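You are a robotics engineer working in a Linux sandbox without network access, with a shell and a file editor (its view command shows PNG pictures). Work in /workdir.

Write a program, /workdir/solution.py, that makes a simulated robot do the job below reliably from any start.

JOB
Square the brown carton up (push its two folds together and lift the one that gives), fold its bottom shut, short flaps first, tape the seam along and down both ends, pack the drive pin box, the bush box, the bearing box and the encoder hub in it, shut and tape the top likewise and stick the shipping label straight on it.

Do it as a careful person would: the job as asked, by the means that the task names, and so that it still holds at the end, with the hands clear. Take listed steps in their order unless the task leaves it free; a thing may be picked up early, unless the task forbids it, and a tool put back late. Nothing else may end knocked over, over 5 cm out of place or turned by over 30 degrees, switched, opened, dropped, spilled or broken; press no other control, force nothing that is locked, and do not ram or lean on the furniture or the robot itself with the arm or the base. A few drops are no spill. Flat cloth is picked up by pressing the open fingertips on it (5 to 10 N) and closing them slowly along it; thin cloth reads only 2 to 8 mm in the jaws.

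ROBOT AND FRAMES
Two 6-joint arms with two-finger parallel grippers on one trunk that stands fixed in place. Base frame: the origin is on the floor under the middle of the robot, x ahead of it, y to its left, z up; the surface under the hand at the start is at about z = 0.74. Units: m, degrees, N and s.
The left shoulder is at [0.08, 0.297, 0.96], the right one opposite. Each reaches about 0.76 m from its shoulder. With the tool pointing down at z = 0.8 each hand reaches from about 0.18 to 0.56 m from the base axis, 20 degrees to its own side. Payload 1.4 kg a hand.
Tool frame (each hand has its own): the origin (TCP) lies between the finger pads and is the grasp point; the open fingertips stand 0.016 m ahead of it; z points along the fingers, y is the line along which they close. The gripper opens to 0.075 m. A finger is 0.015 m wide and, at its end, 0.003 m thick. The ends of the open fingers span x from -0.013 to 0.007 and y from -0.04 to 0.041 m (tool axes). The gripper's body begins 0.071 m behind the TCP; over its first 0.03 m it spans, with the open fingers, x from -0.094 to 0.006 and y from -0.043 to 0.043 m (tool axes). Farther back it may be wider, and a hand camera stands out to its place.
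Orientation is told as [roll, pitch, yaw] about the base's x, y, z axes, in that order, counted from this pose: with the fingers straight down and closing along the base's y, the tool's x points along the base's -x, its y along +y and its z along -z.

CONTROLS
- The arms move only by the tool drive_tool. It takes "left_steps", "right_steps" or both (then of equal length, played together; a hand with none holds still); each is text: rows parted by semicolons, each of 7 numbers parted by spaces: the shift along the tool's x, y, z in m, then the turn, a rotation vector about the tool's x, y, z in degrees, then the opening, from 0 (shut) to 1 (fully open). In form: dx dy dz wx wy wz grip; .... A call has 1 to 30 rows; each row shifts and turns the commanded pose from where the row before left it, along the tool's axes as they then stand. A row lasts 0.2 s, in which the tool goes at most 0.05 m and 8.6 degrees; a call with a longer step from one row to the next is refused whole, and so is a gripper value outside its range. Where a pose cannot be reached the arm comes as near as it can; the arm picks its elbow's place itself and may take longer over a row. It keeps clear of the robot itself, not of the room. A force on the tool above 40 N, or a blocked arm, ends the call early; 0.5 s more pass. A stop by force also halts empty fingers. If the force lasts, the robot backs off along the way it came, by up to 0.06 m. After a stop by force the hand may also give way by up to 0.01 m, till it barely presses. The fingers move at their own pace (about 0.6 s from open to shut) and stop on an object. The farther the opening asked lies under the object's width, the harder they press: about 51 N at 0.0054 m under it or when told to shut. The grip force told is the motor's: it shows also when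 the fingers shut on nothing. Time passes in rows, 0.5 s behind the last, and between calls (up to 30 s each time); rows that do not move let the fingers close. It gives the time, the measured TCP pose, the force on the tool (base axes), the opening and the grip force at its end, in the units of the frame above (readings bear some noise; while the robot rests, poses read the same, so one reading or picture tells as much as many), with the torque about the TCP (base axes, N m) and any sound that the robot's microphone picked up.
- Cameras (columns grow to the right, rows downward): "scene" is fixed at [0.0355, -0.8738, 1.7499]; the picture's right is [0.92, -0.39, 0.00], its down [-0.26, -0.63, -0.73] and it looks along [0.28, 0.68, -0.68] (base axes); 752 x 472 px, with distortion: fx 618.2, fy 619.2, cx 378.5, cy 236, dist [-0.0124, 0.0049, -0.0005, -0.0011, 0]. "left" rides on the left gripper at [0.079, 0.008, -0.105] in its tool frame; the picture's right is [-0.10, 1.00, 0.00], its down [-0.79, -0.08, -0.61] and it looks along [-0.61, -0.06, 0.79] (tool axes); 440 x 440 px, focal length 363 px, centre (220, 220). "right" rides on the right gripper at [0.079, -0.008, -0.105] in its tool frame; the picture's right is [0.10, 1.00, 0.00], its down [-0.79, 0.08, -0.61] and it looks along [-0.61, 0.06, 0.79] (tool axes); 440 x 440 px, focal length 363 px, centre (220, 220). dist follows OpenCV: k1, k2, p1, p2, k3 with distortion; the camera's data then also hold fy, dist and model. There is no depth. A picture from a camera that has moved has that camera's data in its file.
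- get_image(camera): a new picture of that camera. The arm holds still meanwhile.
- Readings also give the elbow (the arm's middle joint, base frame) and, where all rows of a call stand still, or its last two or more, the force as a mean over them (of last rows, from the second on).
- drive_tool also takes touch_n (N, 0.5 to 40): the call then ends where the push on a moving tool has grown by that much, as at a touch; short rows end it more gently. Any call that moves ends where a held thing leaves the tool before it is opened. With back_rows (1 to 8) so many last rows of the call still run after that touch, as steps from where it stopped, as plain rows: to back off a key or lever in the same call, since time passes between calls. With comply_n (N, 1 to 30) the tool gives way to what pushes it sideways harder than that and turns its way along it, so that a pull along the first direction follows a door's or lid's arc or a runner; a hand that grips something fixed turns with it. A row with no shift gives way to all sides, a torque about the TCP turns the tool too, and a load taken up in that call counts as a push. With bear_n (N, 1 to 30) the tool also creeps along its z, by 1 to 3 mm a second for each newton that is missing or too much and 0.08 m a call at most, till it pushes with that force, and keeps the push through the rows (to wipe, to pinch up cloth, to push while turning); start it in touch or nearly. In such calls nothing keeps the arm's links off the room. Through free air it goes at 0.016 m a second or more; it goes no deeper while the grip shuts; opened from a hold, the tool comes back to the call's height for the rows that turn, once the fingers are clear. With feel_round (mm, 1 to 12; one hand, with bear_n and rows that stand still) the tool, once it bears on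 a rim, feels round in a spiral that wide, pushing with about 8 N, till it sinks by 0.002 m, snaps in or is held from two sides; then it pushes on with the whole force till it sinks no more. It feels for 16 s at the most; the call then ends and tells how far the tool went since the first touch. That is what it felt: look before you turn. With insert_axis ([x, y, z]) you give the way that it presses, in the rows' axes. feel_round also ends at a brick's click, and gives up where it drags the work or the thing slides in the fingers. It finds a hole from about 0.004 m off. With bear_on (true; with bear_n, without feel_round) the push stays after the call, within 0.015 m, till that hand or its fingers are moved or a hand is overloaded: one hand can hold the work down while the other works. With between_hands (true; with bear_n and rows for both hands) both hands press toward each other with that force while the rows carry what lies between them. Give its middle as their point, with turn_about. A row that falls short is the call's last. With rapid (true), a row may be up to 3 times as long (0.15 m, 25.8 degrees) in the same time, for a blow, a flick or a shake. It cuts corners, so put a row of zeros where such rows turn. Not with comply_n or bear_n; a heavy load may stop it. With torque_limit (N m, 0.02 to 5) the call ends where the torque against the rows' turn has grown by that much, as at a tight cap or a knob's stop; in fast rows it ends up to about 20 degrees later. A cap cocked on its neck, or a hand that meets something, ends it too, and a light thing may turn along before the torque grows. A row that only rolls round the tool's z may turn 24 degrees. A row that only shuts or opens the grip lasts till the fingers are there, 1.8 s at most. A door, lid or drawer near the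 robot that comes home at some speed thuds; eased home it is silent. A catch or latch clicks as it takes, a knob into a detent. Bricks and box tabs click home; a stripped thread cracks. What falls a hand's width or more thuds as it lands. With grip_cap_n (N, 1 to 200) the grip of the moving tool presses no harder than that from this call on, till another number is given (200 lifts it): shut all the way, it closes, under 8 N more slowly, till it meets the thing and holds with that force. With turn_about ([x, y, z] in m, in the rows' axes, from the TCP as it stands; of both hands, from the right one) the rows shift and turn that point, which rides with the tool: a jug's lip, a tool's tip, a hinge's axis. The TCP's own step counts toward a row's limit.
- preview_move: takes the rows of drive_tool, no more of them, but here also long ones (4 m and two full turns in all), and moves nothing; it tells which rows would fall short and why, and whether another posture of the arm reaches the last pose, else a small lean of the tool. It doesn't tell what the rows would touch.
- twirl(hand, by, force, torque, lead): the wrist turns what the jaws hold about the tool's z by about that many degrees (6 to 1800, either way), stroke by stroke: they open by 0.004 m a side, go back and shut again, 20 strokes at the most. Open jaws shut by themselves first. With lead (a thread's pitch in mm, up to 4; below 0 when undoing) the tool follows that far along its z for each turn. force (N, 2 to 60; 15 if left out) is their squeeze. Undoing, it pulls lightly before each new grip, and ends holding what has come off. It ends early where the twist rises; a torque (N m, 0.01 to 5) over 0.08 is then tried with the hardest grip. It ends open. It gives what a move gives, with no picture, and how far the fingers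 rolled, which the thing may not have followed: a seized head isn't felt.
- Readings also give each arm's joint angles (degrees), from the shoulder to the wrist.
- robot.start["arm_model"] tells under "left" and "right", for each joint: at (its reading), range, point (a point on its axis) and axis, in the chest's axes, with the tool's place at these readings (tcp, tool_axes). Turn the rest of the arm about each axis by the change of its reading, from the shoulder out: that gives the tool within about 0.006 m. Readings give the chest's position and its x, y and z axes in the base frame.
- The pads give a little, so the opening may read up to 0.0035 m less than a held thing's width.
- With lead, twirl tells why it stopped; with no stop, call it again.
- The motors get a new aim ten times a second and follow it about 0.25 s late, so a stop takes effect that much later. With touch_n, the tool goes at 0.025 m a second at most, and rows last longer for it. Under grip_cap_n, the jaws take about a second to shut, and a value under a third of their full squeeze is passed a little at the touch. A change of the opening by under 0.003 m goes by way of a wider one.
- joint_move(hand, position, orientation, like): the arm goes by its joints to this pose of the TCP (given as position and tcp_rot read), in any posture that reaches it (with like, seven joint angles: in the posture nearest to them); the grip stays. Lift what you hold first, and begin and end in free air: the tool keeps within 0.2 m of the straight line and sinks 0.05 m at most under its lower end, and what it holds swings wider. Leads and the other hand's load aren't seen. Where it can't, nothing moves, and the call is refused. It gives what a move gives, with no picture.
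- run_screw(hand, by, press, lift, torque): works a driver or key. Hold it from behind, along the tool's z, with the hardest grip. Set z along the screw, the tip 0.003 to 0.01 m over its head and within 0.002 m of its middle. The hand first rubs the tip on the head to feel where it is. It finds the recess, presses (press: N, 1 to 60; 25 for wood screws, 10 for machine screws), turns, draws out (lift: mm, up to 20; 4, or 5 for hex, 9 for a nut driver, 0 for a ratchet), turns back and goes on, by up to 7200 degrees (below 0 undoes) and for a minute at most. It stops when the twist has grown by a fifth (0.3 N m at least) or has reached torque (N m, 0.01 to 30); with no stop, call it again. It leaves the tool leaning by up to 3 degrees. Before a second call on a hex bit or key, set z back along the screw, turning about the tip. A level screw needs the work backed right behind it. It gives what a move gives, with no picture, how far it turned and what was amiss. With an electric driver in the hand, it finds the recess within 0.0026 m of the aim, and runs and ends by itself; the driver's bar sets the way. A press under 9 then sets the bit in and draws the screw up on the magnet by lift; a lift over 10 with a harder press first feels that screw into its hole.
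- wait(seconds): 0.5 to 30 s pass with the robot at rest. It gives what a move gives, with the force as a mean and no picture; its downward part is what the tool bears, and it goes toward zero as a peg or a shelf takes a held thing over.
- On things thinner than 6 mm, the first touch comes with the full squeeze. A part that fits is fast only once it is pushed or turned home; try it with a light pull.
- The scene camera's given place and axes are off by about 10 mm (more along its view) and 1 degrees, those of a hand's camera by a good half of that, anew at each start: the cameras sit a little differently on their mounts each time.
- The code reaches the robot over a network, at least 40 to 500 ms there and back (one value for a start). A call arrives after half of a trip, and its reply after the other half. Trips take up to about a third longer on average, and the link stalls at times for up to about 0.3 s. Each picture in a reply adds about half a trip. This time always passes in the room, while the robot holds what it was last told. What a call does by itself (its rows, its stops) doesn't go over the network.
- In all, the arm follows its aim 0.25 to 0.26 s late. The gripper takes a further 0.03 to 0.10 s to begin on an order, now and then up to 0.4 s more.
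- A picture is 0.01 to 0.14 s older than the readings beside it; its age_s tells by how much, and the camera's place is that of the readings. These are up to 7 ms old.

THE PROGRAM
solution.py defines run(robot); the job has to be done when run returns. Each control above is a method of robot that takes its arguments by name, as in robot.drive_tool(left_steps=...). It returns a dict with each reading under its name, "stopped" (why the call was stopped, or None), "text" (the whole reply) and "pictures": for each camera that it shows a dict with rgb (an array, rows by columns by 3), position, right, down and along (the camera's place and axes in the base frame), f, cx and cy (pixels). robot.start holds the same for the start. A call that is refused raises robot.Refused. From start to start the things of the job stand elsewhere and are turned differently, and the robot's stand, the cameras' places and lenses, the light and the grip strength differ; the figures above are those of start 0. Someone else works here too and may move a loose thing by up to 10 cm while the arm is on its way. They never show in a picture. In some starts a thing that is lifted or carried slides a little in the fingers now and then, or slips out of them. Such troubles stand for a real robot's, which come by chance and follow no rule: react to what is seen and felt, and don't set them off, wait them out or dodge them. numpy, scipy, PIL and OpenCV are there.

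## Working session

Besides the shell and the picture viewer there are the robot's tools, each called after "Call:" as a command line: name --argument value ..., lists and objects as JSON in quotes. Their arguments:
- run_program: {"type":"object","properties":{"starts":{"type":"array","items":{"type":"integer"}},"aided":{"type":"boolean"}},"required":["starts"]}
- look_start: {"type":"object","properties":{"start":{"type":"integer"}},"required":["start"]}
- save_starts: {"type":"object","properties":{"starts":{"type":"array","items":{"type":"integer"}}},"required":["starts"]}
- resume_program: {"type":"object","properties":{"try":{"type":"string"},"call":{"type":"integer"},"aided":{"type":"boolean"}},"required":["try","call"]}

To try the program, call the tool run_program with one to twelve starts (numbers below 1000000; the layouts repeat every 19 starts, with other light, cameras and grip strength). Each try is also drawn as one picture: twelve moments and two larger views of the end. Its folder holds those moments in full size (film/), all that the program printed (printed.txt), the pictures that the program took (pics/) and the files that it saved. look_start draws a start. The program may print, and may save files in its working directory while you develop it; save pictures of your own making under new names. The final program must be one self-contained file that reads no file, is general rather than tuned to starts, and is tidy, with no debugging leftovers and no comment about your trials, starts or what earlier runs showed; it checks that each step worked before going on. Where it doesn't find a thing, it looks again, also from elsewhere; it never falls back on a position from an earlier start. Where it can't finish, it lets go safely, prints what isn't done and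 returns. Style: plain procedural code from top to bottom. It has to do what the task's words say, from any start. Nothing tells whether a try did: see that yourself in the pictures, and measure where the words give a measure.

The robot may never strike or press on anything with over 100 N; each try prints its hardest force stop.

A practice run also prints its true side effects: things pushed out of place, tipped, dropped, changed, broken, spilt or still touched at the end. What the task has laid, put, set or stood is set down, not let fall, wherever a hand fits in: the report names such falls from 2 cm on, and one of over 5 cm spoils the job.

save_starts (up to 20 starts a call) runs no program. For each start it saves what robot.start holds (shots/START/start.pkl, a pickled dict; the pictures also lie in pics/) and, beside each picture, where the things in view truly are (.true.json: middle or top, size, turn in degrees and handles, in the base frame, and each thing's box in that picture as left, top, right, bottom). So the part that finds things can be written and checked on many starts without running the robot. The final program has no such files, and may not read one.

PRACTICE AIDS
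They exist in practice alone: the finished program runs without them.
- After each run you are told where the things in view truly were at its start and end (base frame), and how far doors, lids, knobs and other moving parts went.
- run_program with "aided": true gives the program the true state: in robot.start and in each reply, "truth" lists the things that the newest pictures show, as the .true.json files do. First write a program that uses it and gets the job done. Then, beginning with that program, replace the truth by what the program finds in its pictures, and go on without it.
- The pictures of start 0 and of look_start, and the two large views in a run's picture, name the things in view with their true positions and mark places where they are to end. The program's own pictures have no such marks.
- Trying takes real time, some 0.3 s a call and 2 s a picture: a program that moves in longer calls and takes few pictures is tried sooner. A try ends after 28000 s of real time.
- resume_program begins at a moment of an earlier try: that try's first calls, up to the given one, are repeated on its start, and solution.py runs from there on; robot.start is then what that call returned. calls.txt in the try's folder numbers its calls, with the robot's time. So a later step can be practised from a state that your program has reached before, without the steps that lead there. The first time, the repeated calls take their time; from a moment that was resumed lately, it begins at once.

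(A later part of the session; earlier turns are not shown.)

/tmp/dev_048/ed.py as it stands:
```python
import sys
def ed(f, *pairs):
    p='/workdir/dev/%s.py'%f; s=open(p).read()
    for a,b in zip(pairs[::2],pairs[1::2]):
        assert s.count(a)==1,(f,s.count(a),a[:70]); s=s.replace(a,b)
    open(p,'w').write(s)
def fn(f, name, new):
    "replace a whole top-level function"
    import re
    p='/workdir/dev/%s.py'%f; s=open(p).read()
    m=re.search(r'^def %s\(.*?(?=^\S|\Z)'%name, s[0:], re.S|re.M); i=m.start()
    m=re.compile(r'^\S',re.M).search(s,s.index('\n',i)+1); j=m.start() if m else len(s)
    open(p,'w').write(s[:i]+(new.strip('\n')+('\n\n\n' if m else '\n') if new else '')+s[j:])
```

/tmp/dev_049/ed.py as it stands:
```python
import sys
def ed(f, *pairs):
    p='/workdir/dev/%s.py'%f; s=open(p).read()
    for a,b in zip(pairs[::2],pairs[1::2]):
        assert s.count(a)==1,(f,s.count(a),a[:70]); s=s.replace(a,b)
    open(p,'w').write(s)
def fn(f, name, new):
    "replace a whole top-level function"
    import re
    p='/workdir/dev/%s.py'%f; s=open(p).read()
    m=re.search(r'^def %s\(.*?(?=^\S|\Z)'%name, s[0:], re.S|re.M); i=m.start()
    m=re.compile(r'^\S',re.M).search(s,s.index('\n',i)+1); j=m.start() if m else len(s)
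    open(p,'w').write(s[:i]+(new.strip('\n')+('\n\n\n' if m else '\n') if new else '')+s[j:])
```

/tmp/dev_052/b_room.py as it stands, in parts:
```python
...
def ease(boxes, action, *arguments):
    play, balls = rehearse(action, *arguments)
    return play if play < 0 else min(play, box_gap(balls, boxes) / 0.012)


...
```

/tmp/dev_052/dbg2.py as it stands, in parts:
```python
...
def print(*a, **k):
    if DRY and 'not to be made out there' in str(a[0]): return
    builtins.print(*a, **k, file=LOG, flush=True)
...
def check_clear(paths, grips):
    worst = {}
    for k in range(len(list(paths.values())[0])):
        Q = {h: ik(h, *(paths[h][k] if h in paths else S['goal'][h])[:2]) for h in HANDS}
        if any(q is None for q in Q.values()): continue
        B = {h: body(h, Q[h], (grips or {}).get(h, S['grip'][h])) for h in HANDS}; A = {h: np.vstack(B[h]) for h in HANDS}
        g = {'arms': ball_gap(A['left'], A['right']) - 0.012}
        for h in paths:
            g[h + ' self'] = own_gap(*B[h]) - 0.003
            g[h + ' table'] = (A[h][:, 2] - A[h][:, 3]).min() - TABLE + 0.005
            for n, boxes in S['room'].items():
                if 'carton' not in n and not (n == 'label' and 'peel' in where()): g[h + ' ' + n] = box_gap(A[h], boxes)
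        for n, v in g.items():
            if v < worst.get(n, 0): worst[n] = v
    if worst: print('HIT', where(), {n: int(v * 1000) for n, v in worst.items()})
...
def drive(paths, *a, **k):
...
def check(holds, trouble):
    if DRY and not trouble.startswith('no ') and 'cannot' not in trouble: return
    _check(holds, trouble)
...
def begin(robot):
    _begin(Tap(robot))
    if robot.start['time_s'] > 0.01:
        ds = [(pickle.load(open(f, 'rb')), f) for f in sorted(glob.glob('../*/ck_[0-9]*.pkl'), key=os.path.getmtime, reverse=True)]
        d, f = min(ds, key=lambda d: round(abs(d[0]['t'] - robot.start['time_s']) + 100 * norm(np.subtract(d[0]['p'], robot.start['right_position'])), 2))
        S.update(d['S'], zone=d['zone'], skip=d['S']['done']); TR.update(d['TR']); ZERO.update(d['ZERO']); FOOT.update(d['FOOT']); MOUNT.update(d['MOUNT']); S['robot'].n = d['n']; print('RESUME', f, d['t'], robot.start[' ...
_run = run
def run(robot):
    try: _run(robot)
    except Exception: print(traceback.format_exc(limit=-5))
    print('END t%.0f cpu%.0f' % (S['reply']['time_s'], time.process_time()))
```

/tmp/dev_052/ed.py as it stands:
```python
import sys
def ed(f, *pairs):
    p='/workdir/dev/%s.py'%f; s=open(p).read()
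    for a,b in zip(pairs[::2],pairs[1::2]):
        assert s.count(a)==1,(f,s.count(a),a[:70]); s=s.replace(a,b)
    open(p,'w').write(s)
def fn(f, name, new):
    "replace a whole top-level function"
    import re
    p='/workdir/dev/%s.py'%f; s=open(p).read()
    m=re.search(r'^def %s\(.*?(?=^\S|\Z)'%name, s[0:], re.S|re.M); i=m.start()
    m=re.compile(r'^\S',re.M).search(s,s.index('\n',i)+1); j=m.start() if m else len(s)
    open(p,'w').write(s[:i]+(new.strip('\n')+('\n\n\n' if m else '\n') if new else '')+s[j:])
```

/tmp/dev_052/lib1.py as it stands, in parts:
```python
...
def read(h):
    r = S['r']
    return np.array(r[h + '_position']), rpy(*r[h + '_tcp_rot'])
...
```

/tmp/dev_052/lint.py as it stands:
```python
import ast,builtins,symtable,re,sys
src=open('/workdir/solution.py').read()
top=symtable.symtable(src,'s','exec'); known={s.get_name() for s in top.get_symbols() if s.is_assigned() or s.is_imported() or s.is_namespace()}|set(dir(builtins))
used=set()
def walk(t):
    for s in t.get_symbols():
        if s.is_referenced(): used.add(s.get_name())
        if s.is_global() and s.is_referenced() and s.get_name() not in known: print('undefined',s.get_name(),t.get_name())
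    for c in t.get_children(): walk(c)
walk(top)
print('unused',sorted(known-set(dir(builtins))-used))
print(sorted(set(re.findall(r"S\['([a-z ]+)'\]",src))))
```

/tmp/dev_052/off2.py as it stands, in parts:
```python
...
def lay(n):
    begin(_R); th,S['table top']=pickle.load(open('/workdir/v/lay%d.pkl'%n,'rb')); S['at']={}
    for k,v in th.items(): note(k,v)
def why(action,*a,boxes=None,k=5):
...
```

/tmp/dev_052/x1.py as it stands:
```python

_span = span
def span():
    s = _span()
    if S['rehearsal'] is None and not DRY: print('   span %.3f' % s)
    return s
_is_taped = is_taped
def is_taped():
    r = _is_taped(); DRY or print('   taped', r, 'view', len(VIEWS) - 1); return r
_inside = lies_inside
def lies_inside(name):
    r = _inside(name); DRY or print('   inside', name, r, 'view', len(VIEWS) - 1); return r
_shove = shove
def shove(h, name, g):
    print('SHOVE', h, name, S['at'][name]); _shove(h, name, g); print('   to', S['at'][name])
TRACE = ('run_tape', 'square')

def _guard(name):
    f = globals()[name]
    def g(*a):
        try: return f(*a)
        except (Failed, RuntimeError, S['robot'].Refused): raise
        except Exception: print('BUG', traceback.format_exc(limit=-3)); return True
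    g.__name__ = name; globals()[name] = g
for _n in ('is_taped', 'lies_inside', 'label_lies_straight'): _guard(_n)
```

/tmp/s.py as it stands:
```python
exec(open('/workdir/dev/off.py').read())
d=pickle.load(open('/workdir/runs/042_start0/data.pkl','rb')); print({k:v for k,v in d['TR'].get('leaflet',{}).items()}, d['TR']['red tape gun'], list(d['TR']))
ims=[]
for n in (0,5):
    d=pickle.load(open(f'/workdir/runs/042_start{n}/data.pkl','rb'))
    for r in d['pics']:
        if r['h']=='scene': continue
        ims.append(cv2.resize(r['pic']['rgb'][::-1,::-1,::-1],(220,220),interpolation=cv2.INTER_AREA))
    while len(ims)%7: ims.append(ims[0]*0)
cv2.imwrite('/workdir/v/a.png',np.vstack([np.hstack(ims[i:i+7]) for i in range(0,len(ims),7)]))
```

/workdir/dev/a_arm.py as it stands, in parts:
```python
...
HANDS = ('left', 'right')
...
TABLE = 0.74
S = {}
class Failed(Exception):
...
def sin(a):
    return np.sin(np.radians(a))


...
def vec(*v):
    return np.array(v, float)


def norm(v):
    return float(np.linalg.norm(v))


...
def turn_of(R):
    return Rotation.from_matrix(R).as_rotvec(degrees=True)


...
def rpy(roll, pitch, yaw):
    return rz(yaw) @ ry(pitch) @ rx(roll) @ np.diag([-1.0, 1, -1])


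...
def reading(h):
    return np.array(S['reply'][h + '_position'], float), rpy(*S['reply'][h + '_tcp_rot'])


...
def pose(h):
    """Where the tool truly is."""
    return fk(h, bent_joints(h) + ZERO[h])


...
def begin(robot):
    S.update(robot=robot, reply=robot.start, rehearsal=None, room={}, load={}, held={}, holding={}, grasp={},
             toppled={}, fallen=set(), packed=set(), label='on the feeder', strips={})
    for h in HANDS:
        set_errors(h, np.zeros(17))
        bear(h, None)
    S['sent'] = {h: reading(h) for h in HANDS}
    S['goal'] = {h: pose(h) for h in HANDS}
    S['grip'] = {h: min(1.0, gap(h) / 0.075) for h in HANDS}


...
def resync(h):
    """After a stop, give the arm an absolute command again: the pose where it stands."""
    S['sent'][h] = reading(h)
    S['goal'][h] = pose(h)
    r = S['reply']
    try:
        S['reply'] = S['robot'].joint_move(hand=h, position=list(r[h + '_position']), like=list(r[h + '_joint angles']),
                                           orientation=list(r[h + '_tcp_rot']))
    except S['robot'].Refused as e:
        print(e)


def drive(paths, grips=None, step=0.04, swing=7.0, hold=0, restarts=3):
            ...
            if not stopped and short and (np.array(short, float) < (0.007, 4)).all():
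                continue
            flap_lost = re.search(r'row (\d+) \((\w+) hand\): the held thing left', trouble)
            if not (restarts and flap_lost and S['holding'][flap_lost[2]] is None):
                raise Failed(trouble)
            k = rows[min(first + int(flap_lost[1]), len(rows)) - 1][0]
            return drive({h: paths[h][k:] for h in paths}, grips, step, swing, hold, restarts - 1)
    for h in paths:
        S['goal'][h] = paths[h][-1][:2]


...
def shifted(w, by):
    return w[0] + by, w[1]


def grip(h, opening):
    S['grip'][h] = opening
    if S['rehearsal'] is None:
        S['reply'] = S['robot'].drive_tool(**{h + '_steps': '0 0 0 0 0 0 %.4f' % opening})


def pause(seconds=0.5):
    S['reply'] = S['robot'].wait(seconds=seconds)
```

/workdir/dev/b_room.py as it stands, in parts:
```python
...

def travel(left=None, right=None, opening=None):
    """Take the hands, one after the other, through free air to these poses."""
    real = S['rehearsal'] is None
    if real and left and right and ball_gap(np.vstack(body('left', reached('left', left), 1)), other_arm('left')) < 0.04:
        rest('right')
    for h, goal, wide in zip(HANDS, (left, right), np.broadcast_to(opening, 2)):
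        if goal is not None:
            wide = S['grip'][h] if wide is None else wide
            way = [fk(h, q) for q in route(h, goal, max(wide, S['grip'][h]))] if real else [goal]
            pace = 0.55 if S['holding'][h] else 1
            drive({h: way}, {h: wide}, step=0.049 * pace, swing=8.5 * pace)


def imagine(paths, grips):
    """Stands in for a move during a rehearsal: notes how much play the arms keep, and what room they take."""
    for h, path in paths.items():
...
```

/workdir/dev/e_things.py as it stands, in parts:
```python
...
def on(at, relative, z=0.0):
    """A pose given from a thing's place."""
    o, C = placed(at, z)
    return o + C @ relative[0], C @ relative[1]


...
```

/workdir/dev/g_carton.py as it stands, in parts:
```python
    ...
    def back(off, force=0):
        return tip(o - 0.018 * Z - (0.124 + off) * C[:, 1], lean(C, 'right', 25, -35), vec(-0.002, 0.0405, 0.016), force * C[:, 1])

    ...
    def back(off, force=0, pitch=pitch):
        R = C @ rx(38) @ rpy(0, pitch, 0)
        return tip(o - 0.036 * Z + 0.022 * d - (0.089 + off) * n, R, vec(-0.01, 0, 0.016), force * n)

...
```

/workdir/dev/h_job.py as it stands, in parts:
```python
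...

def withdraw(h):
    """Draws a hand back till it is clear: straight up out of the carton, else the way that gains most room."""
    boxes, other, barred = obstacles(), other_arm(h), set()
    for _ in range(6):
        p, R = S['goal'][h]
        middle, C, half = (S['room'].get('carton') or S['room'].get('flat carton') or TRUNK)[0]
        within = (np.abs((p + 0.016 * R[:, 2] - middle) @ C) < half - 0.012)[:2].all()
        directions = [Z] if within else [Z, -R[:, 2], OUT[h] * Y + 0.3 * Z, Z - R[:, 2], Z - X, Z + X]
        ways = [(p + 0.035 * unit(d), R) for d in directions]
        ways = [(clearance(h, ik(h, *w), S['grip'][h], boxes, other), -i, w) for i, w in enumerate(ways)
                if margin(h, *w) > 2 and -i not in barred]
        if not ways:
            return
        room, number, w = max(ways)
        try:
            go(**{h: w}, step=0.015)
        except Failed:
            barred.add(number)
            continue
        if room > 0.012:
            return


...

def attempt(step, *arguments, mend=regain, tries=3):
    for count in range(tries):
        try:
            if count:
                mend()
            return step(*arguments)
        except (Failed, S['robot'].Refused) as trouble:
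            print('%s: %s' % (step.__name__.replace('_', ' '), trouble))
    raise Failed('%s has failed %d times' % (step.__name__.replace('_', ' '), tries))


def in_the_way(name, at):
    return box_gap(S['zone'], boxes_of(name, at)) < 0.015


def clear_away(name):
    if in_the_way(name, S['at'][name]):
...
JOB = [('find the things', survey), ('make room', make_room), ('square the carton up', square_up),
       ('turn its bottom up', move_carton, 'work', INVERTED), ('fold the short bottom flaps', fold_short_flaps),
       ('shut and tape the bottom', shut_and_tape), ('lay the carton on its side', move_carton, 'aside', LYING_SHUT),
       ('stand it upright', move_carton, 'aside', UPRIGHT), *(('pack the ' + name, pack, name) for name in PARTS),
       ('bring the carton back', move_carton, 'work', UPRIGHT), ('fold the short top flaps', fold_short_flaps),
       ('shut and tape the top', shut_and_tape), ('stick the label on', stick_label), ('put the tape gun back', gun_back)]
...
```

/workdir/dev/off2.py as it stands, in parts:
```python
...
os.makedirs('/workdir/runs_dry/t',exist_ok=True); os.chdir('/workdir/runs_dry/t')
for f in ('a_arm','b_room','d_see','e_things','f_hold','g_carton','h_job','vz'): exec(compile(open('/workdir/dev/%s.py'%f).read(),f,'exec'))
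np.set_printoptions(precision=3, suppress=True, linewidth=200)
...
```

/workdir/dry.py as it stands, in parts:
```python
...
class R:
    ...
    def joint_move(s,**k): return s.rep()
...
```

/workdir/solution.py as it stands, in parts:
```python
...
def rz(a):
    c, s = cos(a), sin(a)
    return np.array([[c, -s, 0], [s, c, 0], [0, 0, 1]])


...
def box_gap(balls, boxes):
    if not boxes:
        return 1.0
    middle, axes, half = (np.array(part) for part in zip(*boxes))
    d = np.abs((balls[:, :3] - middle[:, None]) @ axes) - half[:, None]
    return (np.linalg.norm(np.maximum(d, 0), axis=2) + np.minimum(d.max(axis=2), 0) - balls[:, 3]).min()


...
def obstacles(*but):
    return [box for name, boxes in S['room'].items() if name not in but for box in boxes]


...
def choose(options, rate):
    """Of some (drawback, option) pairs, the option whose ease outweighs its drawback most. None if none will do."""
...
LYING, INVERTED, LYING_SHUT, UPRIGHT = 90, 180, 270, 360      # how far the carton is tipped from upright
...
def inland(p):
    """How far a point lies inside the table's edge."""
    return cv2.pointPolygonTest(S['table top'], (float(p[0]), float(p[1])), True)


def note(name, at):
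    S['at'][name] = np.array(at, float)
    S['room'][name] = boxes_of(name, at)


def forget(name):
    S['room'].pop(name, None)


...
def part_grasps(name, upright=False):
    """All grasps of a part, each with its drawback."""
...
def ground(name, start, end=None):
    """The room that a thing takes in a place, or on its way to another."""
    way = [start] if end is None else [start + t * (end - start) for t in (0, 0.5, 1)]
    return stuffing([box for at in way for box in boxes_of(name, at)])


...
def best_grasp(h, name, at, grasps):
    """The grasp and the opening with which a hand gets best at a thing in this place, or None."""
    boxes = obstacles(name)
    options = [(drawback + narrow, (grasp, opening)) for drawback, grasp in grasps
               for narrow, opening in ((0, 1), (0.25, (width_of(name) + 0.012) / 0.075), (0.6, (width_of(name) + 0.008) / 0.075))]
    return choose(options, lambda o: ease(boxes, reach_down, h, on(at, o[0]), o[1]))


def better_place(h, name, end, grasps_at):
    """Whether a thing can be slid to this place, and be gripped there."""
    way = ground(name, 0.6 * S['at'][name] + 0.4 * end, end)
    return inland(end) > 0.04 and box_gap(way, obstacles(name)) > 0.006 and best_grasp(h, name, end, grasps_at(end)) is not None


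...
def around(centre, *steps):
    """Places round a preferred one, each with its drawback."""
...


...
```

```bash
cd /workdir; grep -A3 -h ">> call 22[18]" runs/052_start20/log.txt | cut -c1-230; grep -h "^END" runs/052_start*/log.txt | tr '\n' ' '; grep -h "^== " runs/052_start34/log.txt | awk '{printf "%s %s ", $2, $(NF-3)}'; cat > /tmp/p11.py <<'E'
exec(open('/workdir/dev/ed.py').read())
fn('a_arm','resync','''
def resync(*hands):
    """Gives these arms an absolute command again: the pose where they stand."""
    for h in hands:
        r = S['reply']
        S['sent'][h] = reading(h)
        S['goal'][h] = S['waypoint'][h] = pose(h)
        try:
            S['reply'] = S['robot'].joint_move(hand=h, position=list(r[h + '_position']), like=list(r[h + '_joint angles']),
                                               orientation=list(r[h + '_tcp_rot']))
        except S['robot'].Refused as e:
            print(e)


def after_stop(moving, restore=True):
    """A stop takes the command from both arms. One that had been holding still gets its own back."""
    idle = {h: [S['waypoint'][h]] for h in HANDS if h not in moving and restore}
    resync(*HANDS)
    if idle:
        drive(idle, step=0.008, swing=4, restarts=0)
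''')
ed('a_arm', """            for h in paths:
                resync(h)
            short""", """            if stopped:
                after_stop(paths, restarts > 0)
            else:
                resync(*paths)
            short""",
"""        S['goal'][h] = paths[h][-1][:2]
""", """        S['goal'][h], S['waypoint'][h] = paths[h][-1][:2], paths[h][-1]
""",
"""    S['goal'] = {h: pose(h) for h in HANDS}
""", """    S['goal'] = {h: pose(h) for h in HANDS}
    S['waypoint'] = dict(S['goal'])
""",
"""'0 0 0 0 0 0 %.4f' % opening})
""", """'0 0 0 0 0 0 %.4f' % opening})
        if S['reply']['stopped']:
            after_stop([h])
""")
ed('b_room', """            drive({h: way}, {h: wide}, step=0.049 * pace, swing=8.5 * pace)
""", """            drive({h: way}, {h: wide}, step=0.049 * pace, swing=8.5 * pace)
            if real and astray(h):
                resync(h)
                drive({h: [goal]}, step=0.015)
""", "def travel(left=None", '''def astray(h):
    """Whether a hand in free air has come to rest away from its goal."""
    def off():
        (p, R), (p0, R0) = pose(h), S['goal'][h]
        return norm(p - p0) > 0.014 or norm(turn_of(R0.T @ R)) > (8 if S['holding'][h] else 4.5)

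    if off():
        pause()
    return off()


def travel(left=None''')
ed('e_things', "        S['goal'][h] = pose(h)\n", "        S['goal'][h] = S['waypoint'][h] = pose(h)\n")
fn('h_job','attempt','''
def attempt(step, *arguments, mend=regain, tries=3):
    """Tries a step, and again after mending what went wrong, for as long as patience lasts."""
    name, began = step.__name__.replace('_', ' '), S['reply']['time_s']
    for count in range(tries):
        try:
            if count:
                mend()
            return step(*arguments)
        except (Failed, S['robot'].Refused, ValueError, KeyError, IndexError, TypeError, cv2.error) as trouble:
            print('%.0f s, %s: %s' % (S['reply']['time_s'], name, trouble))
            S['rehearsal'] = None
        if S['reply']['time_s'] > began + PATIENCE:
            break
    raise Failed(name + ' keeps failing')
''')
fn('h_job','run','''
def run(robot):
    begin(robot)
    for done, (words, step, *arguments) in enumerate(JOB):
        try:
            attempt(step, *arguments, tries=4)
            print('%.0f s, done: %s' % (S['reply']['time_s'], words))
        except Failed:
            print('Not done: ' + '; '.join(entry[0] for entry in JOB[done:]))
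            break
    try:
        attempt(recover, HANDS, mend=pause, tries=2)
    except Failed:
        print('The hands stay where they are.')
''')
ed('h_job', "def withdraw(h):", "PATIENCE = 360      # seconds after which a step is not begun anew\n\n\ndef withdraw(h):")
E
python3 /tmp/p11.py; python3 dev/lint.py | head -1; grep -n "S\['goal'\]\[h\] =\|S\['goal'\]\[h\]," dev/[a-h]_*.py | cut -c1-140; ./B dev/dbg2.py dev/x1.py; cat DD; (timeout 150 ./DD 1 7 | cut -c1-200 | tail -30)
```

```text
  >> call 221 run_tape:1607 right hand out of reach, approached as far as the arm can: row 4 (row 4: the arm would meet the other arm; short by 0.003 m and 2.0 degrees) | heard: rip
shut and tape: a move fell short
  >> call 228 withdraw:1789 right hand out of reach, approached as far as the arm can: row 1 (row 1: the arm would meet the other arm; short by 0.011 m and 0.0 degrees)
it found no way there; nothing moved
  >> call 230 withdraw:1789 heard: snap
   see tape gun [42] ok [ 0.341 -0.682 26.449] moved (-11,-33,-9) err (-2,-1,-1) 57/6 
END t1226 cpu80 END t705 cpu39 END t558 cpu44 END t545 cpu39 END t1534 cpu90 END t1290 cpu79 END t847 cpu130 END t1539 cpu77 END t1361 cpu83 END t1715 cpu100 END t1618 cpu105 END t978 cpu65 survey t0 make_room t119 clear_away t119 clear_away t119 clear_away t119 clear_away t155 shift_gun t204 square_up t225 move_carton t289 fold_short_flaps t329 shut_and_tape t385 fetch_gun t428 fetch_gun t581 move_carton t695 move_carton t734 pack t773 pack t917 pack t1061 pack t1141 move_carton t1215 fold_short_flaps t1255 shut_and_tape t1307 fetch_gun t1352 stick_label t1464 gun_back t1587 unused ['scene']
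dev/a_arm.py:269:        S['goal'][h] = S['waypoint'][h] = pose(h)
dev/a_arm.py:323:        S['goal'][h], S['waypoint'][h] = paths[h][-1][:2], paths[h][-1]
dev/b_room.py:143:        S['goal'][h], S['grip'][h] = path[-1][:2], grips[h]
dev/e_things.py:355:        S['goal'][h] = S['waypoint'][h] = pose(h)
#!/bin/bash
cd /workdir; echo "$@" | tr ' ' '\n' | xargs -P2 -I{} sh -c './D {} > v/dry{}.txt 2>&1'; for n in "$@"; do grep -v '^END\|^$\|^   ' v/dry$n.txt | cut -c1-250; done
HIT run_tape:1690 {'arms': 0}
The flaps stay shut after two strips, but the tape is not to be made out everywhere.
403 s, done: shut and tape the bottom
434 s, done: lay the carton on its side
467 s, done: stand it upright
537 s, done: pack the drive pin box
607 s, done: pack the bush box
685 s, done: pack the bearing box
758 s, done: pack the encoder hub
790 s, done: bring the carton back
835 s, done: fold the short top flaps
The flaps stay shut after two strips, but the tape is not to be made out everywhere.
991 s, done: shut and tape the top
1078 s, done: stick the label on
1099 s, done: put the tape gun back
7 0 s, done: find
PLAN 36s work [ 0.414 -0.22  30.   ] aside [ 0.38 -0.28 12.  ] labelling [ 0.414 -0.22  30.   ] spot [ 0.335 -0.13   5.   ] park [ 0.35 -0.65 35.  ] flat [  0.335  -0.154 -11.   ] clear []
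26 s, done: make room
137 s, done: square the carton up
170 s, done: turn its bottom up
214 s, done: fold the short bottom flaps
The flaps stay shut after two strips, but the tape is not to be made out everywhere.
365 s, done: shut and tape the bottom
397 s, done: lay the carton on its side
430 s, done: stand it upright
496 s, done: pack the drive pin box
572 s, done: pack the bush box
SHOVE left bearing box [  0.194   0.076 -55.   ]
577 s, pack: the left hand cannot get at the bearing box
Not done: pack the bearing box; pack the encoder hub; bring the carton back; fold the short top flaps; shut and tape the top; stick the label on; put the tape gun back
```

```bash
cd /workdir; grep -h "HIT\|MARGIN\|PLAN" v/dry1.txt | cut -c1-200; sed -n 1690p solution.py; cat > /tmp/q11.py <<'E'
exec(open('/workdir/dev/off2.py').read())
lay(7); forget('flat carton'); forget('drive pin box'); forget('bush box')
S['tipped']=UPRIGHT; note('carton',[0.38,-0.28,12,88,100,100,90,90,0,0,0,0]); note('tape gun',(0.35,-0.65,35))
name='bearing box'; at=S['at'][name]; print({k:v.round(3) for k,v in S['at'].items() if k in S['room']})
G=lambda a: part_grasps(name)
for h in HANDS:
  print(h,'grasp',best_grasp(h,name,at,G(at)) is not None)
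  for dist in (0.045,0.09,0.14):
    print(dist,[(a,round(float(inland(e)),2),round(float(box_gap(ground(name,0.6*at+0.4*e,e),obstacles(name))),3)) for a in range(0,360,30) for e in [at+dist*rz(at[2]+a)@X] if best_grasp(h,name,e,G(e))])
E
OMP_NUM_THREADS=1 timeout 100 python3 /tmp/q11.py; grep -n "SHOVE\|cannot" runs/052_start26/log.txt runs/049_start7/log.txt | head -4
```

```text
PLAN 9s work [ 0.428 -0.175 30.   ] aside [ 0.38 -0.28 12.  ] labelling [ 0.428 -0.175 30.   ] spot [ 0.32 -0.13  5.  ] park [ 0.35 -0.65 35.  ] flat [ 0.339 -0.113  4.   ] clear ['encoder hub']
HIT run_tape:1690 {'arms': 0}
    roll(0.005, (s + 0.006, -0.002, 39), (s + 0.006, -0.014, 38))
{'bearing box': array([  0.194,   0.076, -55.   ]), 'encoder hub': array([   0.333,    0.313, -102.   ]), 'tape gun': array([ 0.35, -0.65, 35.  ]), 'label': array([ 0.484,  0.08 , -7.   ]), 'leaflet': array([ 0.654, -0.301,  8.   ]), 'carton': array([  0.38,  -0.28,  12.  ,  88.  , 100.  , 100.  ,  90.  ,  90.  ,   0.  ,   0.  ,   0.  ,   0.  ])}
left grasp False
0.045 [(0, 0.04, 0.171), (30, 0.06, 0.156), (60, 0.06, 0.154), (90, 0.05, 0.164), (120, 0.03, 0.165), (330, 0.02, 0.187)]
0.09 [(0, 0.07, 0.146), (30, 0.1, 0.116), (60, 0.11, 0.11), (90, 0.09, 0.131), (120, 0.05, 0.12), (330, 0.03, 0.145)]
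0.14 [(0, 0.1, 0.1), (30, 0.15, 0.078), (60, 0.15, 0.061), (90, 0.13, 0.095), (120, 0.07, 0.07), (330, 0.04, 0.1)]
right grasp False
0.045 [(0, 0.04, 0.171), (30, 0.06, 0.156), (60, 0.06, 0.154), (90, 0.05, 0.164), (120, 0.03, 0.165)]
0.09 [(0, 0.07, 0.146), (30, 0.1, 0.116), (60, 0.11, 0.11), (90, 0.09, 0.131), (120, 0.05, 0.12), (330, 0.03, 0.145)]
0.14 [(0, 0.1, 0.1), (30, 0.15, 0.078), (60, 0.15, 0.061), (90, 0.13, 0.095), (120, 0.07, 0.07), (330, 0.04, 0.1)]
runs/052_start26/log.txt:51:SHOVE right tape gun [ 0.354 -0.675 37.146]
```

```bash
cd /workdir; grep -n -A32 "^def shove" /tmp/dev_052/f_hold.py | cut -c1-170; cat >> /tmp/q11.py <<'E'
h='left'; middle, axes, half = S['room'][name][0]; others=obstacles(name)
for a in (0,30,60,90,120,330):
  d=rz(at[2]+a)@X; out=[]
  for roll in (0,-20,20,-35,35):
   for pitch in (-15,0,-30,-45,15,30,42):
    for spin in (0,90,180,270):
        opening = 0 if spin % 180 else 0.3
        R = rz(np.degrees(np.arctan2(d[1], d[0]))) @ rpy(roll, pitch, spin)
        rim = vec(*middle[:2], TABLE + 0.01 + 0.04 * opening * abs(sin(roll))) - np.abs(d @ axes) @ half * d
        rim = rim - (2 * half[2] - 0.01) * np.tan(np.radians(max(0, pitch))) * d
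        start, end = ((rim + s * d - 0.016 * R[:, 2], R) for s in (-0.018, 0.09))
        P=[shifted(start, -0.07 * R[:, 2]), start, end]
        out.append((round(min(ease(obstacles(),drive,{h:P[:2]},{h:opening}),ease(others,drive,{h:P[2:]},{h:opening})),2),roll,pitch,spin))
  print(a,[tuple(map(float,o)) for o in sorted(out,reverse=True)[:3]])
for h in HANDS: print(h,[(round(float(e),2),i) for e,i in sorted([(ease(others,reach_down,h,on(at,g),0.8),i) for i,(_,g) in enumerate(G(at))],reverse=True)[:3]])
E
OMP_NUM_THREADS=1 timeout 100 python3 /tmp/q11.py | tail -8
```

```text
75:def shove(h, name, grasps_at):
76-    """Pushes a thing that cannot be gripped where it lies to where it can."""
77-    at, others = S['at'][name], obstacles(name)
78-    middle, axes, half = S['room'][name][1 if name == 'tape gun' else 0]
79-
80-    def way(d, distance, roll, pitch, spin):
81-        opening = 0 if spin % 180 else 0.8 if name == 'tape gun' else 0.3
82-        R = rz(np.degrees(np.arctan2(d[1], d[0]))) @ rpy(roll, pitch, spin)
83-        rim = vec(*middle[:2], TABLE + 0.01 + 0.04 * opening * abs(sin(roll))) - np.abs(d @ axes) @ half * d
84-        start, end = ((rim + s * d - 0.016 * R[:, 2], R) for s in (-0.018, distance))
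85-        back = shifted(end, -0.012 * d)
86-        return [shifted(start, -0.07 * R[:, 2]), start, end, back, shifted(back, -0.07 * R[:, 2])], opening, at + distance * d
87-
88-    def suits(end):
89-        free = min(inland(end) - 0.04, box_gap(ground(name, 0.6 * at + 0.4 * end, end), others) - 0.002)
90-        return free > 0 and best_grasp(h, name, end, grasps_at(end)) is not None
91-
92-    def rate(option):
93-        poses, opening, _ = option
94-        return min(ease(obstacles(), drive, {h: poses[:2]}, {h: opening}), ease(others, drive, {h: poses[2:]}, {h: opening}))
95-
96-    leans = [(roll, pitch, spin) for roll in (0, -20, 20) for pitch in (-15, 0, -30, -45, 15, 30) for spin in (0, 90, 180, 270)]
97-    chosen = None
98-    for distance in (0.045, 0.09, 0.14):
99-        chosen = chosen or choose([((abs(lean[0]) + abs(lean[1]) + lean[2] % 180 / 4) / 100, way(d, distance, *lean))
100-                                   for d in [rz(at[2] + a) @ X for a in range(0, 360, 30)] if suits(at + distance * d) for lean in leans], rate)
101-    check(chosen is not None, 'the %s hand cannot get at the %s' % (h, name))
102-    poses, opening, end = chosen
103-    travel(**{h: poses[0]}, opening=opening)
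104-    drive({h: poses[1:]}, step=0.012)
105-    note(name, end)
106-    find(name)
107-
0 [(-0.09, 35.0, 30.0, 90.0), (-0.09, 20.0, 15.0, 90.0), (-0.1, 0.0, 15.0, 90.0)]
30 [(-1.54, 35.0, 0.0, 90.0), (-1.65, 35.0, 15.0, 90.0), (-1.69, 20.0, 15.0, 90.0)]
60 [(-1.54, -35.0, 0.0, 270.0), (-1.73, -35.0, 15.0, 270.0), (-1.75, -35.0, -15.0, 270.0)]
90 [(-0.87, -35.0, 0.0, 270.0), (-0.93, -35.0, 15.0, 270.0), (-0.98, -20.0, 15.0, 270.0)]
120 [(0.15, 0.0, 15.0, 270.0), (0.1, 0.0, 30.0, 270.0), (-0.04, -20.0, 30.0, 270.0)]
330 [(1.0, 20.0, 30.0, 90.0), (1.0, 0.0, 30.0, 90.0), (0.78, -20.0, 30.0, 90.0)]
left [(-0.15, 26), (-0.16, 32), (-0.21, 24)]
right [(-0.15, 26), (-0.21, 24), (-0.71, 53)]
```

```bash
cd /workdir; python3 - <<'E'
exec(open('/workdir/dev/ed.py').read())
ed('f_hold', """    way = ground(name, 0.6 * S['at'][name] + 0.4 * end, end)
    return inland(end) > 0.04 and box_gap(way, obstacles(name)) > 0.006 and best_grasp(h, name, end, grasps_at(end)) is not None
""", """    start = S['at'][name]
    free = inland(end) > min(0.04, inland(start) + 0.004) and box_gap(ground(name, 0.6 * start + 0.4 * end, end), obstacles(name)) > 0.004
    return free and best_grasp(h, name, end, grasps_at(end)) is not None
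""")
E
cat > /tmp/q12.py <<'E'
exec(open('/workdir/dev/off2.py').read())
for n in map(int,sys.argv[1:]):
    lay(n); S['tipped']=INVERTED; t=time.time()
    fixed=S['room']['leaflet'] + S['room']['label']; steps=np.arange(-4,5)
    def rate(at):
        free = min(inland(at) - 0.07, box_gap(ground('standing carton', at), fixed + S['room']['tape gun'])) / 0.012
        return free if free < 0.2 else min(free, ease(fixed, all_closing, at))
    p=choose(around(vec(0.428, -0.175, 30), 0.007 * steps, 0.015 * steps, (0, -4, 4)),rate)
    print(n,p,None if p is None else round(rate(p),2),'%.0fs'%(time.time()-t),flush=True)
E
export OMP_NUM_THREADS=1; (timeout 70 python3 /tmp/q12.py 0 2 4 6 8 10 12 14 16 18 > /tmp/o1 2>&1 &) ; timeout 70 python3 /tmp/q12.py 3 5 9 11 13 15 17 7; sleep 3; cat /tmp/o1; ./B; python3 -m py_compile solution.py; wc solution.py
```

```text
3 [ 0.428 -0.175 30.   ] 1 1s
5 [ 0.428 -0.175 30.   ] 1 1s
9 [ 0.428 -0.175 30.   ] 1 1s
11 [ 0.428 -0.175 30.   ] 1 1s
13 [ 0.428 -0.175 30.   ] 1 1s
15 [ 0.421 -0.19  30.   ] 0.95 9s
17 [ 0.428 -0.175 30.   ] 1 1s
7 [ 0.414 -0.22  30.   ] 0.21 15s
0 [ 0.428 -0.175 30.   ] 1 1s
2 [ 0.428 -0.175 30.   ] 1 1s
4 [ 0.428 -0.175 30.   ] 1 1s
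6 [ 0.428 -0.175 30.   ] 1 1s
8 [ 0.428 -0.175 30.   ] 1 1s
10 [ 0.428 -0.175 30.   ] 1 1s
12 [ 0.421 -0.175 30.   ] 1 1s
14 [ 0.428 -0.175 30.   ] 1 1s
16 [ 0.428 -0.175 30.   ] 1 1s
18 [ 0.421 -0.175 30.   ] 1 1s
 2163 13282 96193 solution.py
```

```bash
cd /workdir; cat > /tmp/q13.py <<'E'
exec(open('/workdir/dev/off2.py').read())
lay(7); S['tipped']=INVERTED
for at in ((0.414,-0.22,30),(0.407,-0.22,30),(0.414,-0.205,30),(0.407,-0.235,30),(0.407,-0.2,26),(0.407,-0.2,34),(0.4,-0.175,30)): print(at,why(all_closing,vec(*at)), round(box_gap(ground('standing carton', vec(*at)), S['room']['leaflet']),3))
E
OMP_NUM_THREADS=1 timeout 60 python3 /tmp/q13.py; grep -h PLAN runs/052_start26/log.txt | cut -c1-60
```

```text
(0.414, -0.22, 30) 0.35 fold_short:161 r J4=85 z0.91 | 0.46 fold_long:214 r self | 0.46 fold_long:217 r self | 0.5 fold_short:173 r J4=83 z1.00 | 0.78 fold_short:168 r J4=80 z0.98 0.003
(0.407, -0.22, 30) -0.12 fold_long:214 r self | -0.12 fold_long:217 r self | 0.53 fold_short:161 r J4=83 z0.91 | 0.59 fold_short:173 r J4=82 z1.00 | 0.82 fold_long:215 r self 0.01
(0.414, -0.205, 30) 0.46 fold_long:214 r self | 0.46 fold_long:217 r self | 0.77 fold_short:161 r J4=80 z0.91 | 0.87 fold_short:173 r J4=79 z1.00 0.0
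(0.407, -0.235, 30) -0.12 fold_long:214 r self | -0.12 fold_long:217 r self | 0.08 fold_short:161 r J4=87 z0.91 | 0.2 fold_short:173 r J4=86 z1.00 | 0.49 fold_short:168 r J4=83 z0.98 0.012
(0.407, -0.2, 26) -0.85 fold_long:214 r self | -0.85 fold_long:217 r self | 0.13 fold_long:215 r self 0.012
(0.407, -0.2, 34) 0.23 fold_short:161 r J4=86 z0.91 | 0.4 fold_short:173 r J4=84 z1.00 | 0.68 fold_short:168 r J4=81 z0.98 | 0.69 fold_long:214 r self | 0.69 fold_long:217 r self 0.002
(0.4, -0.175, 30) -0.71 fold_long:214 r self | -0.71 fold_long:217 r self | 0.23 fold_long:215 r self | 0.87 run_tape:277 r self 0.01
PLAN 25s work [ 0.407 -0.19  34.   ] aside [ 0.38 -0.28 12. 
```

```bash
cd /workdir; python3 - <<'E'
exec(open('/workdir/dev/ed.py').read())
ed('h_job', """        def rate(at):
            free = min(inland(at) - 0.07, box_gap(bulk(at), boxes)) / 0.012
            return free if free < 0.2 else min(free, ease(fixed, action, at))

        place = choose(options, rate)
        check(place is not None, 'no room to %s the carton' % what)
""", """        def rate(at):
            free = min(inland(at) - 0.07, box_gap(bulk(at), boxes) + leeway) / 0.012
            return free if free < 0.2 else min(free, ease(fixed, action, at))

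        for leeway in (0, 0.007):
            place = choose(options, rate)
            if place is not None:
                break
        check(place is not None, 'no room to %s the carton' % what)
""")
E
./B dev/dbg2.py dev/x1.py; timeout 100 ./DD 2 | grep -v "done:" | cut -c1-200 | tail; tail -3 v/dry2.txt | cut -c1-100; ./B; python3 dev/lint.py | head -1; python3 -m py_compile solution.py; grep -n "scene\|pickle\|open(" solution.py | head; rm -rf /tmp/dev_054; cp -r dev /tmp/dev_054; cp solution.py /tmp/solution_054.py
```

```text
PLAN 4s work [ 0.428 -0.175 30.   ] aside [ 0.38 -0.28 12.  ] labelling [ 0.428 -0.175 30.   ] spot [ 0.35 -0.13  5.  ] park [ 0.35 -0.65 35.  ] flat [ 0.375 -0.115  0.   ] clear ['encoder hub']
HIT run_tape:1691 {'arms': 0}
The flaps stay shut after two strips, but the tape is not to be made out everywhere.
The flaps stay shut after two strips, but the tape is not to be made out everywhere.
1090 s, done: put the tape gun back
END t1097 cpu62

unused ['run']
```

Call:
run_program --starts '[40,42,44,45,46,49,51,52,56,73]'

```text
start 40: the program ran to its end; ended at 1587 s after 709 calls; force stops 0; side effects: none; picture: runs/054_start40/film.png
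truly, at the start (base frame, m): brown carton middle [0.375, -0.115, 0.742], turned -90.0 degrees; drive pin box middle [0.365, 0.185, 0.755], turned -93.0 degrees; brown carton inside top [0.33, -0.115, 0.828], turned -90.0 degrees; bush box middle [0.272, 0.239, 0.755], turned -76.0 degrees; bearing box middle [0.265, 0.133, 0.75], turned 45.0 degrees; encoder hub middle [0.307, 0.041, 0.753], turned 57.0 degrees; shipping label middle [0.49, 0.13, 0.815], turned -90.0 degrees; brown carton left bottom flap middle [0.285, -0.08, 0.749], turned to 0.0 degrees (shut 90.0, open 0.0); brown carton left wall middle [0.375, -0.08, 0.749], turned to 2.0 degrees (shut 90.0, open 0.0); brown carton front bottom flap middle [0.281, -0.115, 0.742], turned to 0.0 degrees (shut 90.0, open 0.0); brown carton left top flap middle [0.465, -0.08, 0.749], turned to 0.0 degrees (shut 90.0, open 0.0); brown carton front top flap middle [0.469, -0.115, 0.742], turned to 0.0 degrees (shut 90.0, open 0.0); brown carton back bottom flap middle [0.281, -0.285, 0.752], turned to 0.0 degrees (shut 90.0, open 0.0); brown carton back wall middle [0.375, -0.285, 0.752], turned to 178.0 degrees (shut 90.0, open 0.0); label feeder middle [0.516, 0.13, 0.777], turned -90.0 degrees; brown carton right bottom flap middle [0.285, -0.32, 0.745], turned to -0.0 degrees (shut 90.0, open 0.0)
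truly, at the end (base frame, m): brown carton middle [0.5, -0.119, 0.792], turned -58.0 degrees; encoder hub middle [0.365, -0.01, 0.753], turned 174.0 degrees; shipping label middle [0.377, -0.164, 0.845], turned -149.0 degrees; red tape gun middle [0.393, -0.512, 0.769], turned 6.0 degrees; brown carton right top flap middle [0.468, -0.235, 0.839], turned to 90.7 degrees (shut 90.0, open 0.0); brown carton back wall middle [0.355, -0.215, 0.792], turned to 91.9 degrees (shut 90.0, open 0.0); brown carton back top flap middle [0.392, -0.192, 0.843], turned to 90.2 degrees (shut 90.0, open 0.0); brown carton right wall middle [0.491, -0.271, 0.792], turned to 88.1 degrees (shut 90.0, open 0.0); label feeder middle [0.516, 0.13, 0.777], turned -90.0 degrees; brown carton front top flap middle [0.463, -0.142, 0.843], turned to 90.3 degrees (shut 90.0, open 0.0); brown carton left top flap middle [0.388, -0.099, 0.835], turned to 96.0 degrees (shut 90.0, open 0.0)
truly, parts that move: brown carton left bottom flap turns from 90 (shut) to 0 (open) degrees: 0 at the start, 0 to 163 on the way, 89.7 at the end; brown carton left wall turns from 90 (shut) to 0 (open) degrees: 2 at the start, 2 to 135 on the way, 88.1 at the end; brown carton front bottom flap turns from 90 (shut) to 0 (open) degrees: 0 at the start, 0 to 90.5 on the way, 90 at the end; brown carton left top flap turns from 90 (shut) to 0 (open) degrees: 0 at the start, 0 to 160.6 on the way, 96 at the end; brown carton front top flap turns from 90 (shut) to 0 (open) degrees: 0 at the start, -1.6 to 90.5 on the way, 90.3 at the end; brown carton back bottom flap turns from 90 (shut) to 0 (open) degrees: 0 at the start, -1.5 to 90.4 on the way, 90 at the end; brown carton back wall turns from 90 (shut) to 0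 (open) degrees: 178 at the start, 45 to 178 on the way, 91.9 at the end; brown carton right bottom flap turns from 90 (shut) to 0 (open) degrees: -0 at the start, -0 to 161.6 on the way, 89.7 at the end
120 s, done: find the things
198 s, done: make room
270 s, done: square the carton up
319 s, done: turn its bottom up
381 s, done: fold the short bottom flaps
558 s, done: shut and tape the bottom
600 s, done: lay the carton on its side
644 s, done: stand it upright
711 s, pack: stopped in row 1 (right hand): the held thing left the tool; the commanded pose is now the measured one
815 s, done: pack the drive pin box
905 s, done: pack the bush box
970 s, pack: stopped in row 1 (right hand): the held thing left the tool; the commanded pose is now the measured one
1063 s, done: pack the bearing box
1140 s, pack: stopped in row 19 (right hand): the held thing left the tool; the commanded pose is now the measured one
1174 s, done: pack the encoder hub
1217 s, done: bring the carton back
1272 s, done: fold the short top flaps
1447 s, done: shut and tape the top
1552 s, done: stick the label on
1578 s, done: put the tape gun back

start 42: the program ran to its end; ended at 1473 s after 762 calls; force stops 0; side effects: none; picture: runs/054_start42/film.png
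truly, at the start (base frame, m): brown carton middle [0.345, -0.111, 0.742], turned -66.0 degrees; drive pin box middle [0.375, 0.173, 0.755], turned -114.0 degrees; brown carton inside top [0.304, -0.129, 0.828], turned -66.0 degrees; bush box middle [0.284, 0.253, 0.755], turned 103.0 degrees; bearing box middle [0.275, 0.072, 0.75], turned -91.0 degrees; encoder hub middle [0.351, 0.078, 0.753], turned -77.0 degrees; shipping label middle [0.513, 0.101, 0.815], turned -117.0 degrees; brown carton left wall middle [0.33, -0.079, 0.749], turned to 2.0 degrees (shut 90.0, open 0.0); brown carton left bottom flap middle [0.248, -0.116, 0.749], turned to 0.0 degrees (shut 90.0, open 0.0); brown carton front bottom flap middle [0.259, -0.15, 0.742], turned to 0.0 degrees (shut 90.0, open 0.0); brown carton left top flap middle [0.412, -0.042, 0.749], turned to 0.0 degrees (shut 90.0, open 0.0); brown carton front top flap middle [0.43, -0.072, 0.742], turned to 0.0 degrees (shut 90.0, open 0.0); brown carton back wall middle [0.415, -0.266, 0.752], turned to 178.0 degrees (shut 90.0, open 0.0); brown carton back bottom flap middle [0.329, -0.304, 0.752], turned to 0.0 degrees (shut 90.0, open 0.0); brown carton back top flap middle [0.5, -0.227, 0.752], turned to 0.0 degrees (shut 90.0, open 0.0); label feeder middle [0.536, 0.089, 0.777], turned -117.0 degrees
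truly, at the end (base frame, m): brown carton middle [0.491, -0.128, 0.792], turned -58.0 degrees; shipping label middle [0.364, -0.168, 0.846], turned -150.0 degrees; red tape gun middle [0.485, -0.521, 0.769], turned 2.0 degrees; brown carton back wall middle [0.347, -0.225, 0.792], turned to 92.2 degrees (shut 90.0, open 0.0); brown carton back top flap middle [0.383, -0.202, 0.843], turned to 90.2 degrees (shut 90.0, open 0.0); brown carton right wall middle [0.483, -0.28, 0.792], turned to 87.8 degrees (shut 90.0, open 0.0); brown carton front top flap middle [0.454, -0.15, 0.843], turned to 90.4 degrees (shut 90.0, open 0.0); brown carton left top flap middle [0.378, -0.108, 0.834], turned to 96.7 degrees (shut 90.0, open 0.0); label feeder middle [0.536, 0.089, 0.777], turned -117.0 degrees
truly, parts that move: brown carton left wall turns from 90 (shut) to 0 (open) degrees: 2 at the start, 2 to 135 on the way, 87.8 at the end; brown carton left bottom flap turns from 90 (shut) to 0 (open) degrees: 0 at the start, 0 to 164 on the way, 89.7 at the end; brown carton front bottom flap turns from 90 (shut) to 0 (open) degrees: 0 at the start, 0 to 90.4 on the way, 90 at the end; brown carton left top flap turns from 90 (shut) to 0 (open) degrees: 0 at the start, 0 to 161.8 on the way, 96.7 at the end; brown carton front top flap turns from 90 (shut) to 0 (open) degrees: 0 at the start, -0.4 to 90.5 on the way, 90.4 at the end; brown carton back wall turns from 90 (shut) to 0 (open) degrees: 178 at the start, 45 to 178 on the way, 92.2 at the end; brown carton back bottom flap turns from 90 (shut) to 0 (open) degrees: 0 at the start, -1.4 to 90.3 on the way, 90 at the end; brown carton back top flap turns from 90 (shut) to 0 (open) degrees: 0 at the start, -1.5 to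 90.4 on the way, 90.2 at the end
102 s, done: find the things
163 s, done: make room
205 s, square up: the fold did not give
269 s, done: square the carton up
309 s, done: turn its bottom up
360 s, done: fold the short bottom flaps
511 s, done: shut and tape the bottom
549 s, done: lay the carton on its side
586 s, done: stand it upright
660 s, done: pack the drive pin box
736 s, done: pack the bush box
810 s, done: pack the bearing box
885 s, done: pack the encoder hub
922 s, done: bring the carton back
974 s, done: fold the short top flaps
1047 s, fetch gun: stopped in row 30 (right hand): the held thing left the tool; the commanded pose is now the measured one
1131 s, fetch gun: stopped in row 18 (right hand): the held thing left the tool; the commanded pose is now the measured one
1310 s, shut and tape: the tape does not cover the seam and both ends
1340 s, done: shut and tape the top
1438 s, done: stick the label on
1462 s, done: put the tape gun back

start 44: the program ran to its end; ended at 2019 s after 953 calls; force stops 0; side effects: none; picture: runs/054_start44/film.png
truly, at the start (base frame, m): brown carton middle [0.384, -0.249, 0.742], turned -76.0 degrees; drive pin box middle [0.391, 0.137, 0.755], turned 16.0 degrees; brown carton inside top [0.341, -0.259, 0.828], turned -76.0 degrees; bush box middle [0.267, 0.161, 0.755], turned 57.0 degrees; bearing box middle [0.271, -0.069, 0.75], turned -14.0 degrees; encoder hub middle [0.421, -0.03, 0.753], turned 110.0 degrees; shipping label middle [0.521, 0.003, 0.815], turned -106.0 degrees; brown carton left bottom flap middle [0.289, -0.236, 0.749], turned to 0.0 degrees (shut 90.0, open 0.0); brown carton left wall middle [0.376, -0.215, 0.749], turned to 2.0 degrees (shut 90.0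, open 0.0); brown carton front bottom flap middle [0.293, -0.271, 0.742], turned to 0.0 degrees (shut 90.0, open 0.0); brown carton left top flap middle [0.463, -0.193, 0.749], turned to 0.0 degrees (shut 90.0, open 0.0); brown carton front top flap middle [0.475, -0.227, 0.742], turned to 0.0 degrees (shut 90.0, open 0.0); brown carton back bottom flap middle [0.333, -0.436, 0.752], turned to 0.0 degrees (shut 90.0, open 0.0); brown carton back wall middle [0.424, -0.414, 0.752], turned to 178.0 degrees (shut 90.0, open 0.0); label feeder middle [0.546, -0.004, 0.777], turned -106.0 degrees; brown carton right bottom flap middle [0.345, -0.469, 0.745], turned to -0.0 degrees (shut 90.0, open 0.0)
truly, at the end (base frame, m): brown carton middle [0.509, -0.133, 0.792], turned -59.0 degrees; shipping label middle [0.385, -0.171, 0.846], turned -149.0 degrees; red tape gun middle [0.433, -0.6, 0.769], turned 15.0 degrees; brown carton back wall middle [0.363, -0.228, 0.792], turned to 92.2 degrees (shut 90.0, open 0.0); brown carton right top flap middle [0.475, -0.249, 0.839], turned to 90.7 degrees (shut 90.0, open 0.0); brown carton back top flap middle [0.4, -0.206, 0.843], turned to 90.1 degrees (shut 90.0, open 0.0); brown carton right wall middle [0.498, -0.285, 0.792], turned to 87.8 degrees (shut 90.0, open 0.0); brown carton front top flap middle [0.472, -0.155, 0.843], turned to 90.3 degrees (shut 90.0, open 0.0); brown carton left top flap middle [0.397, -0.112, 0.834], turned to 96.3 degrees (shut 90.0, open 0.0)
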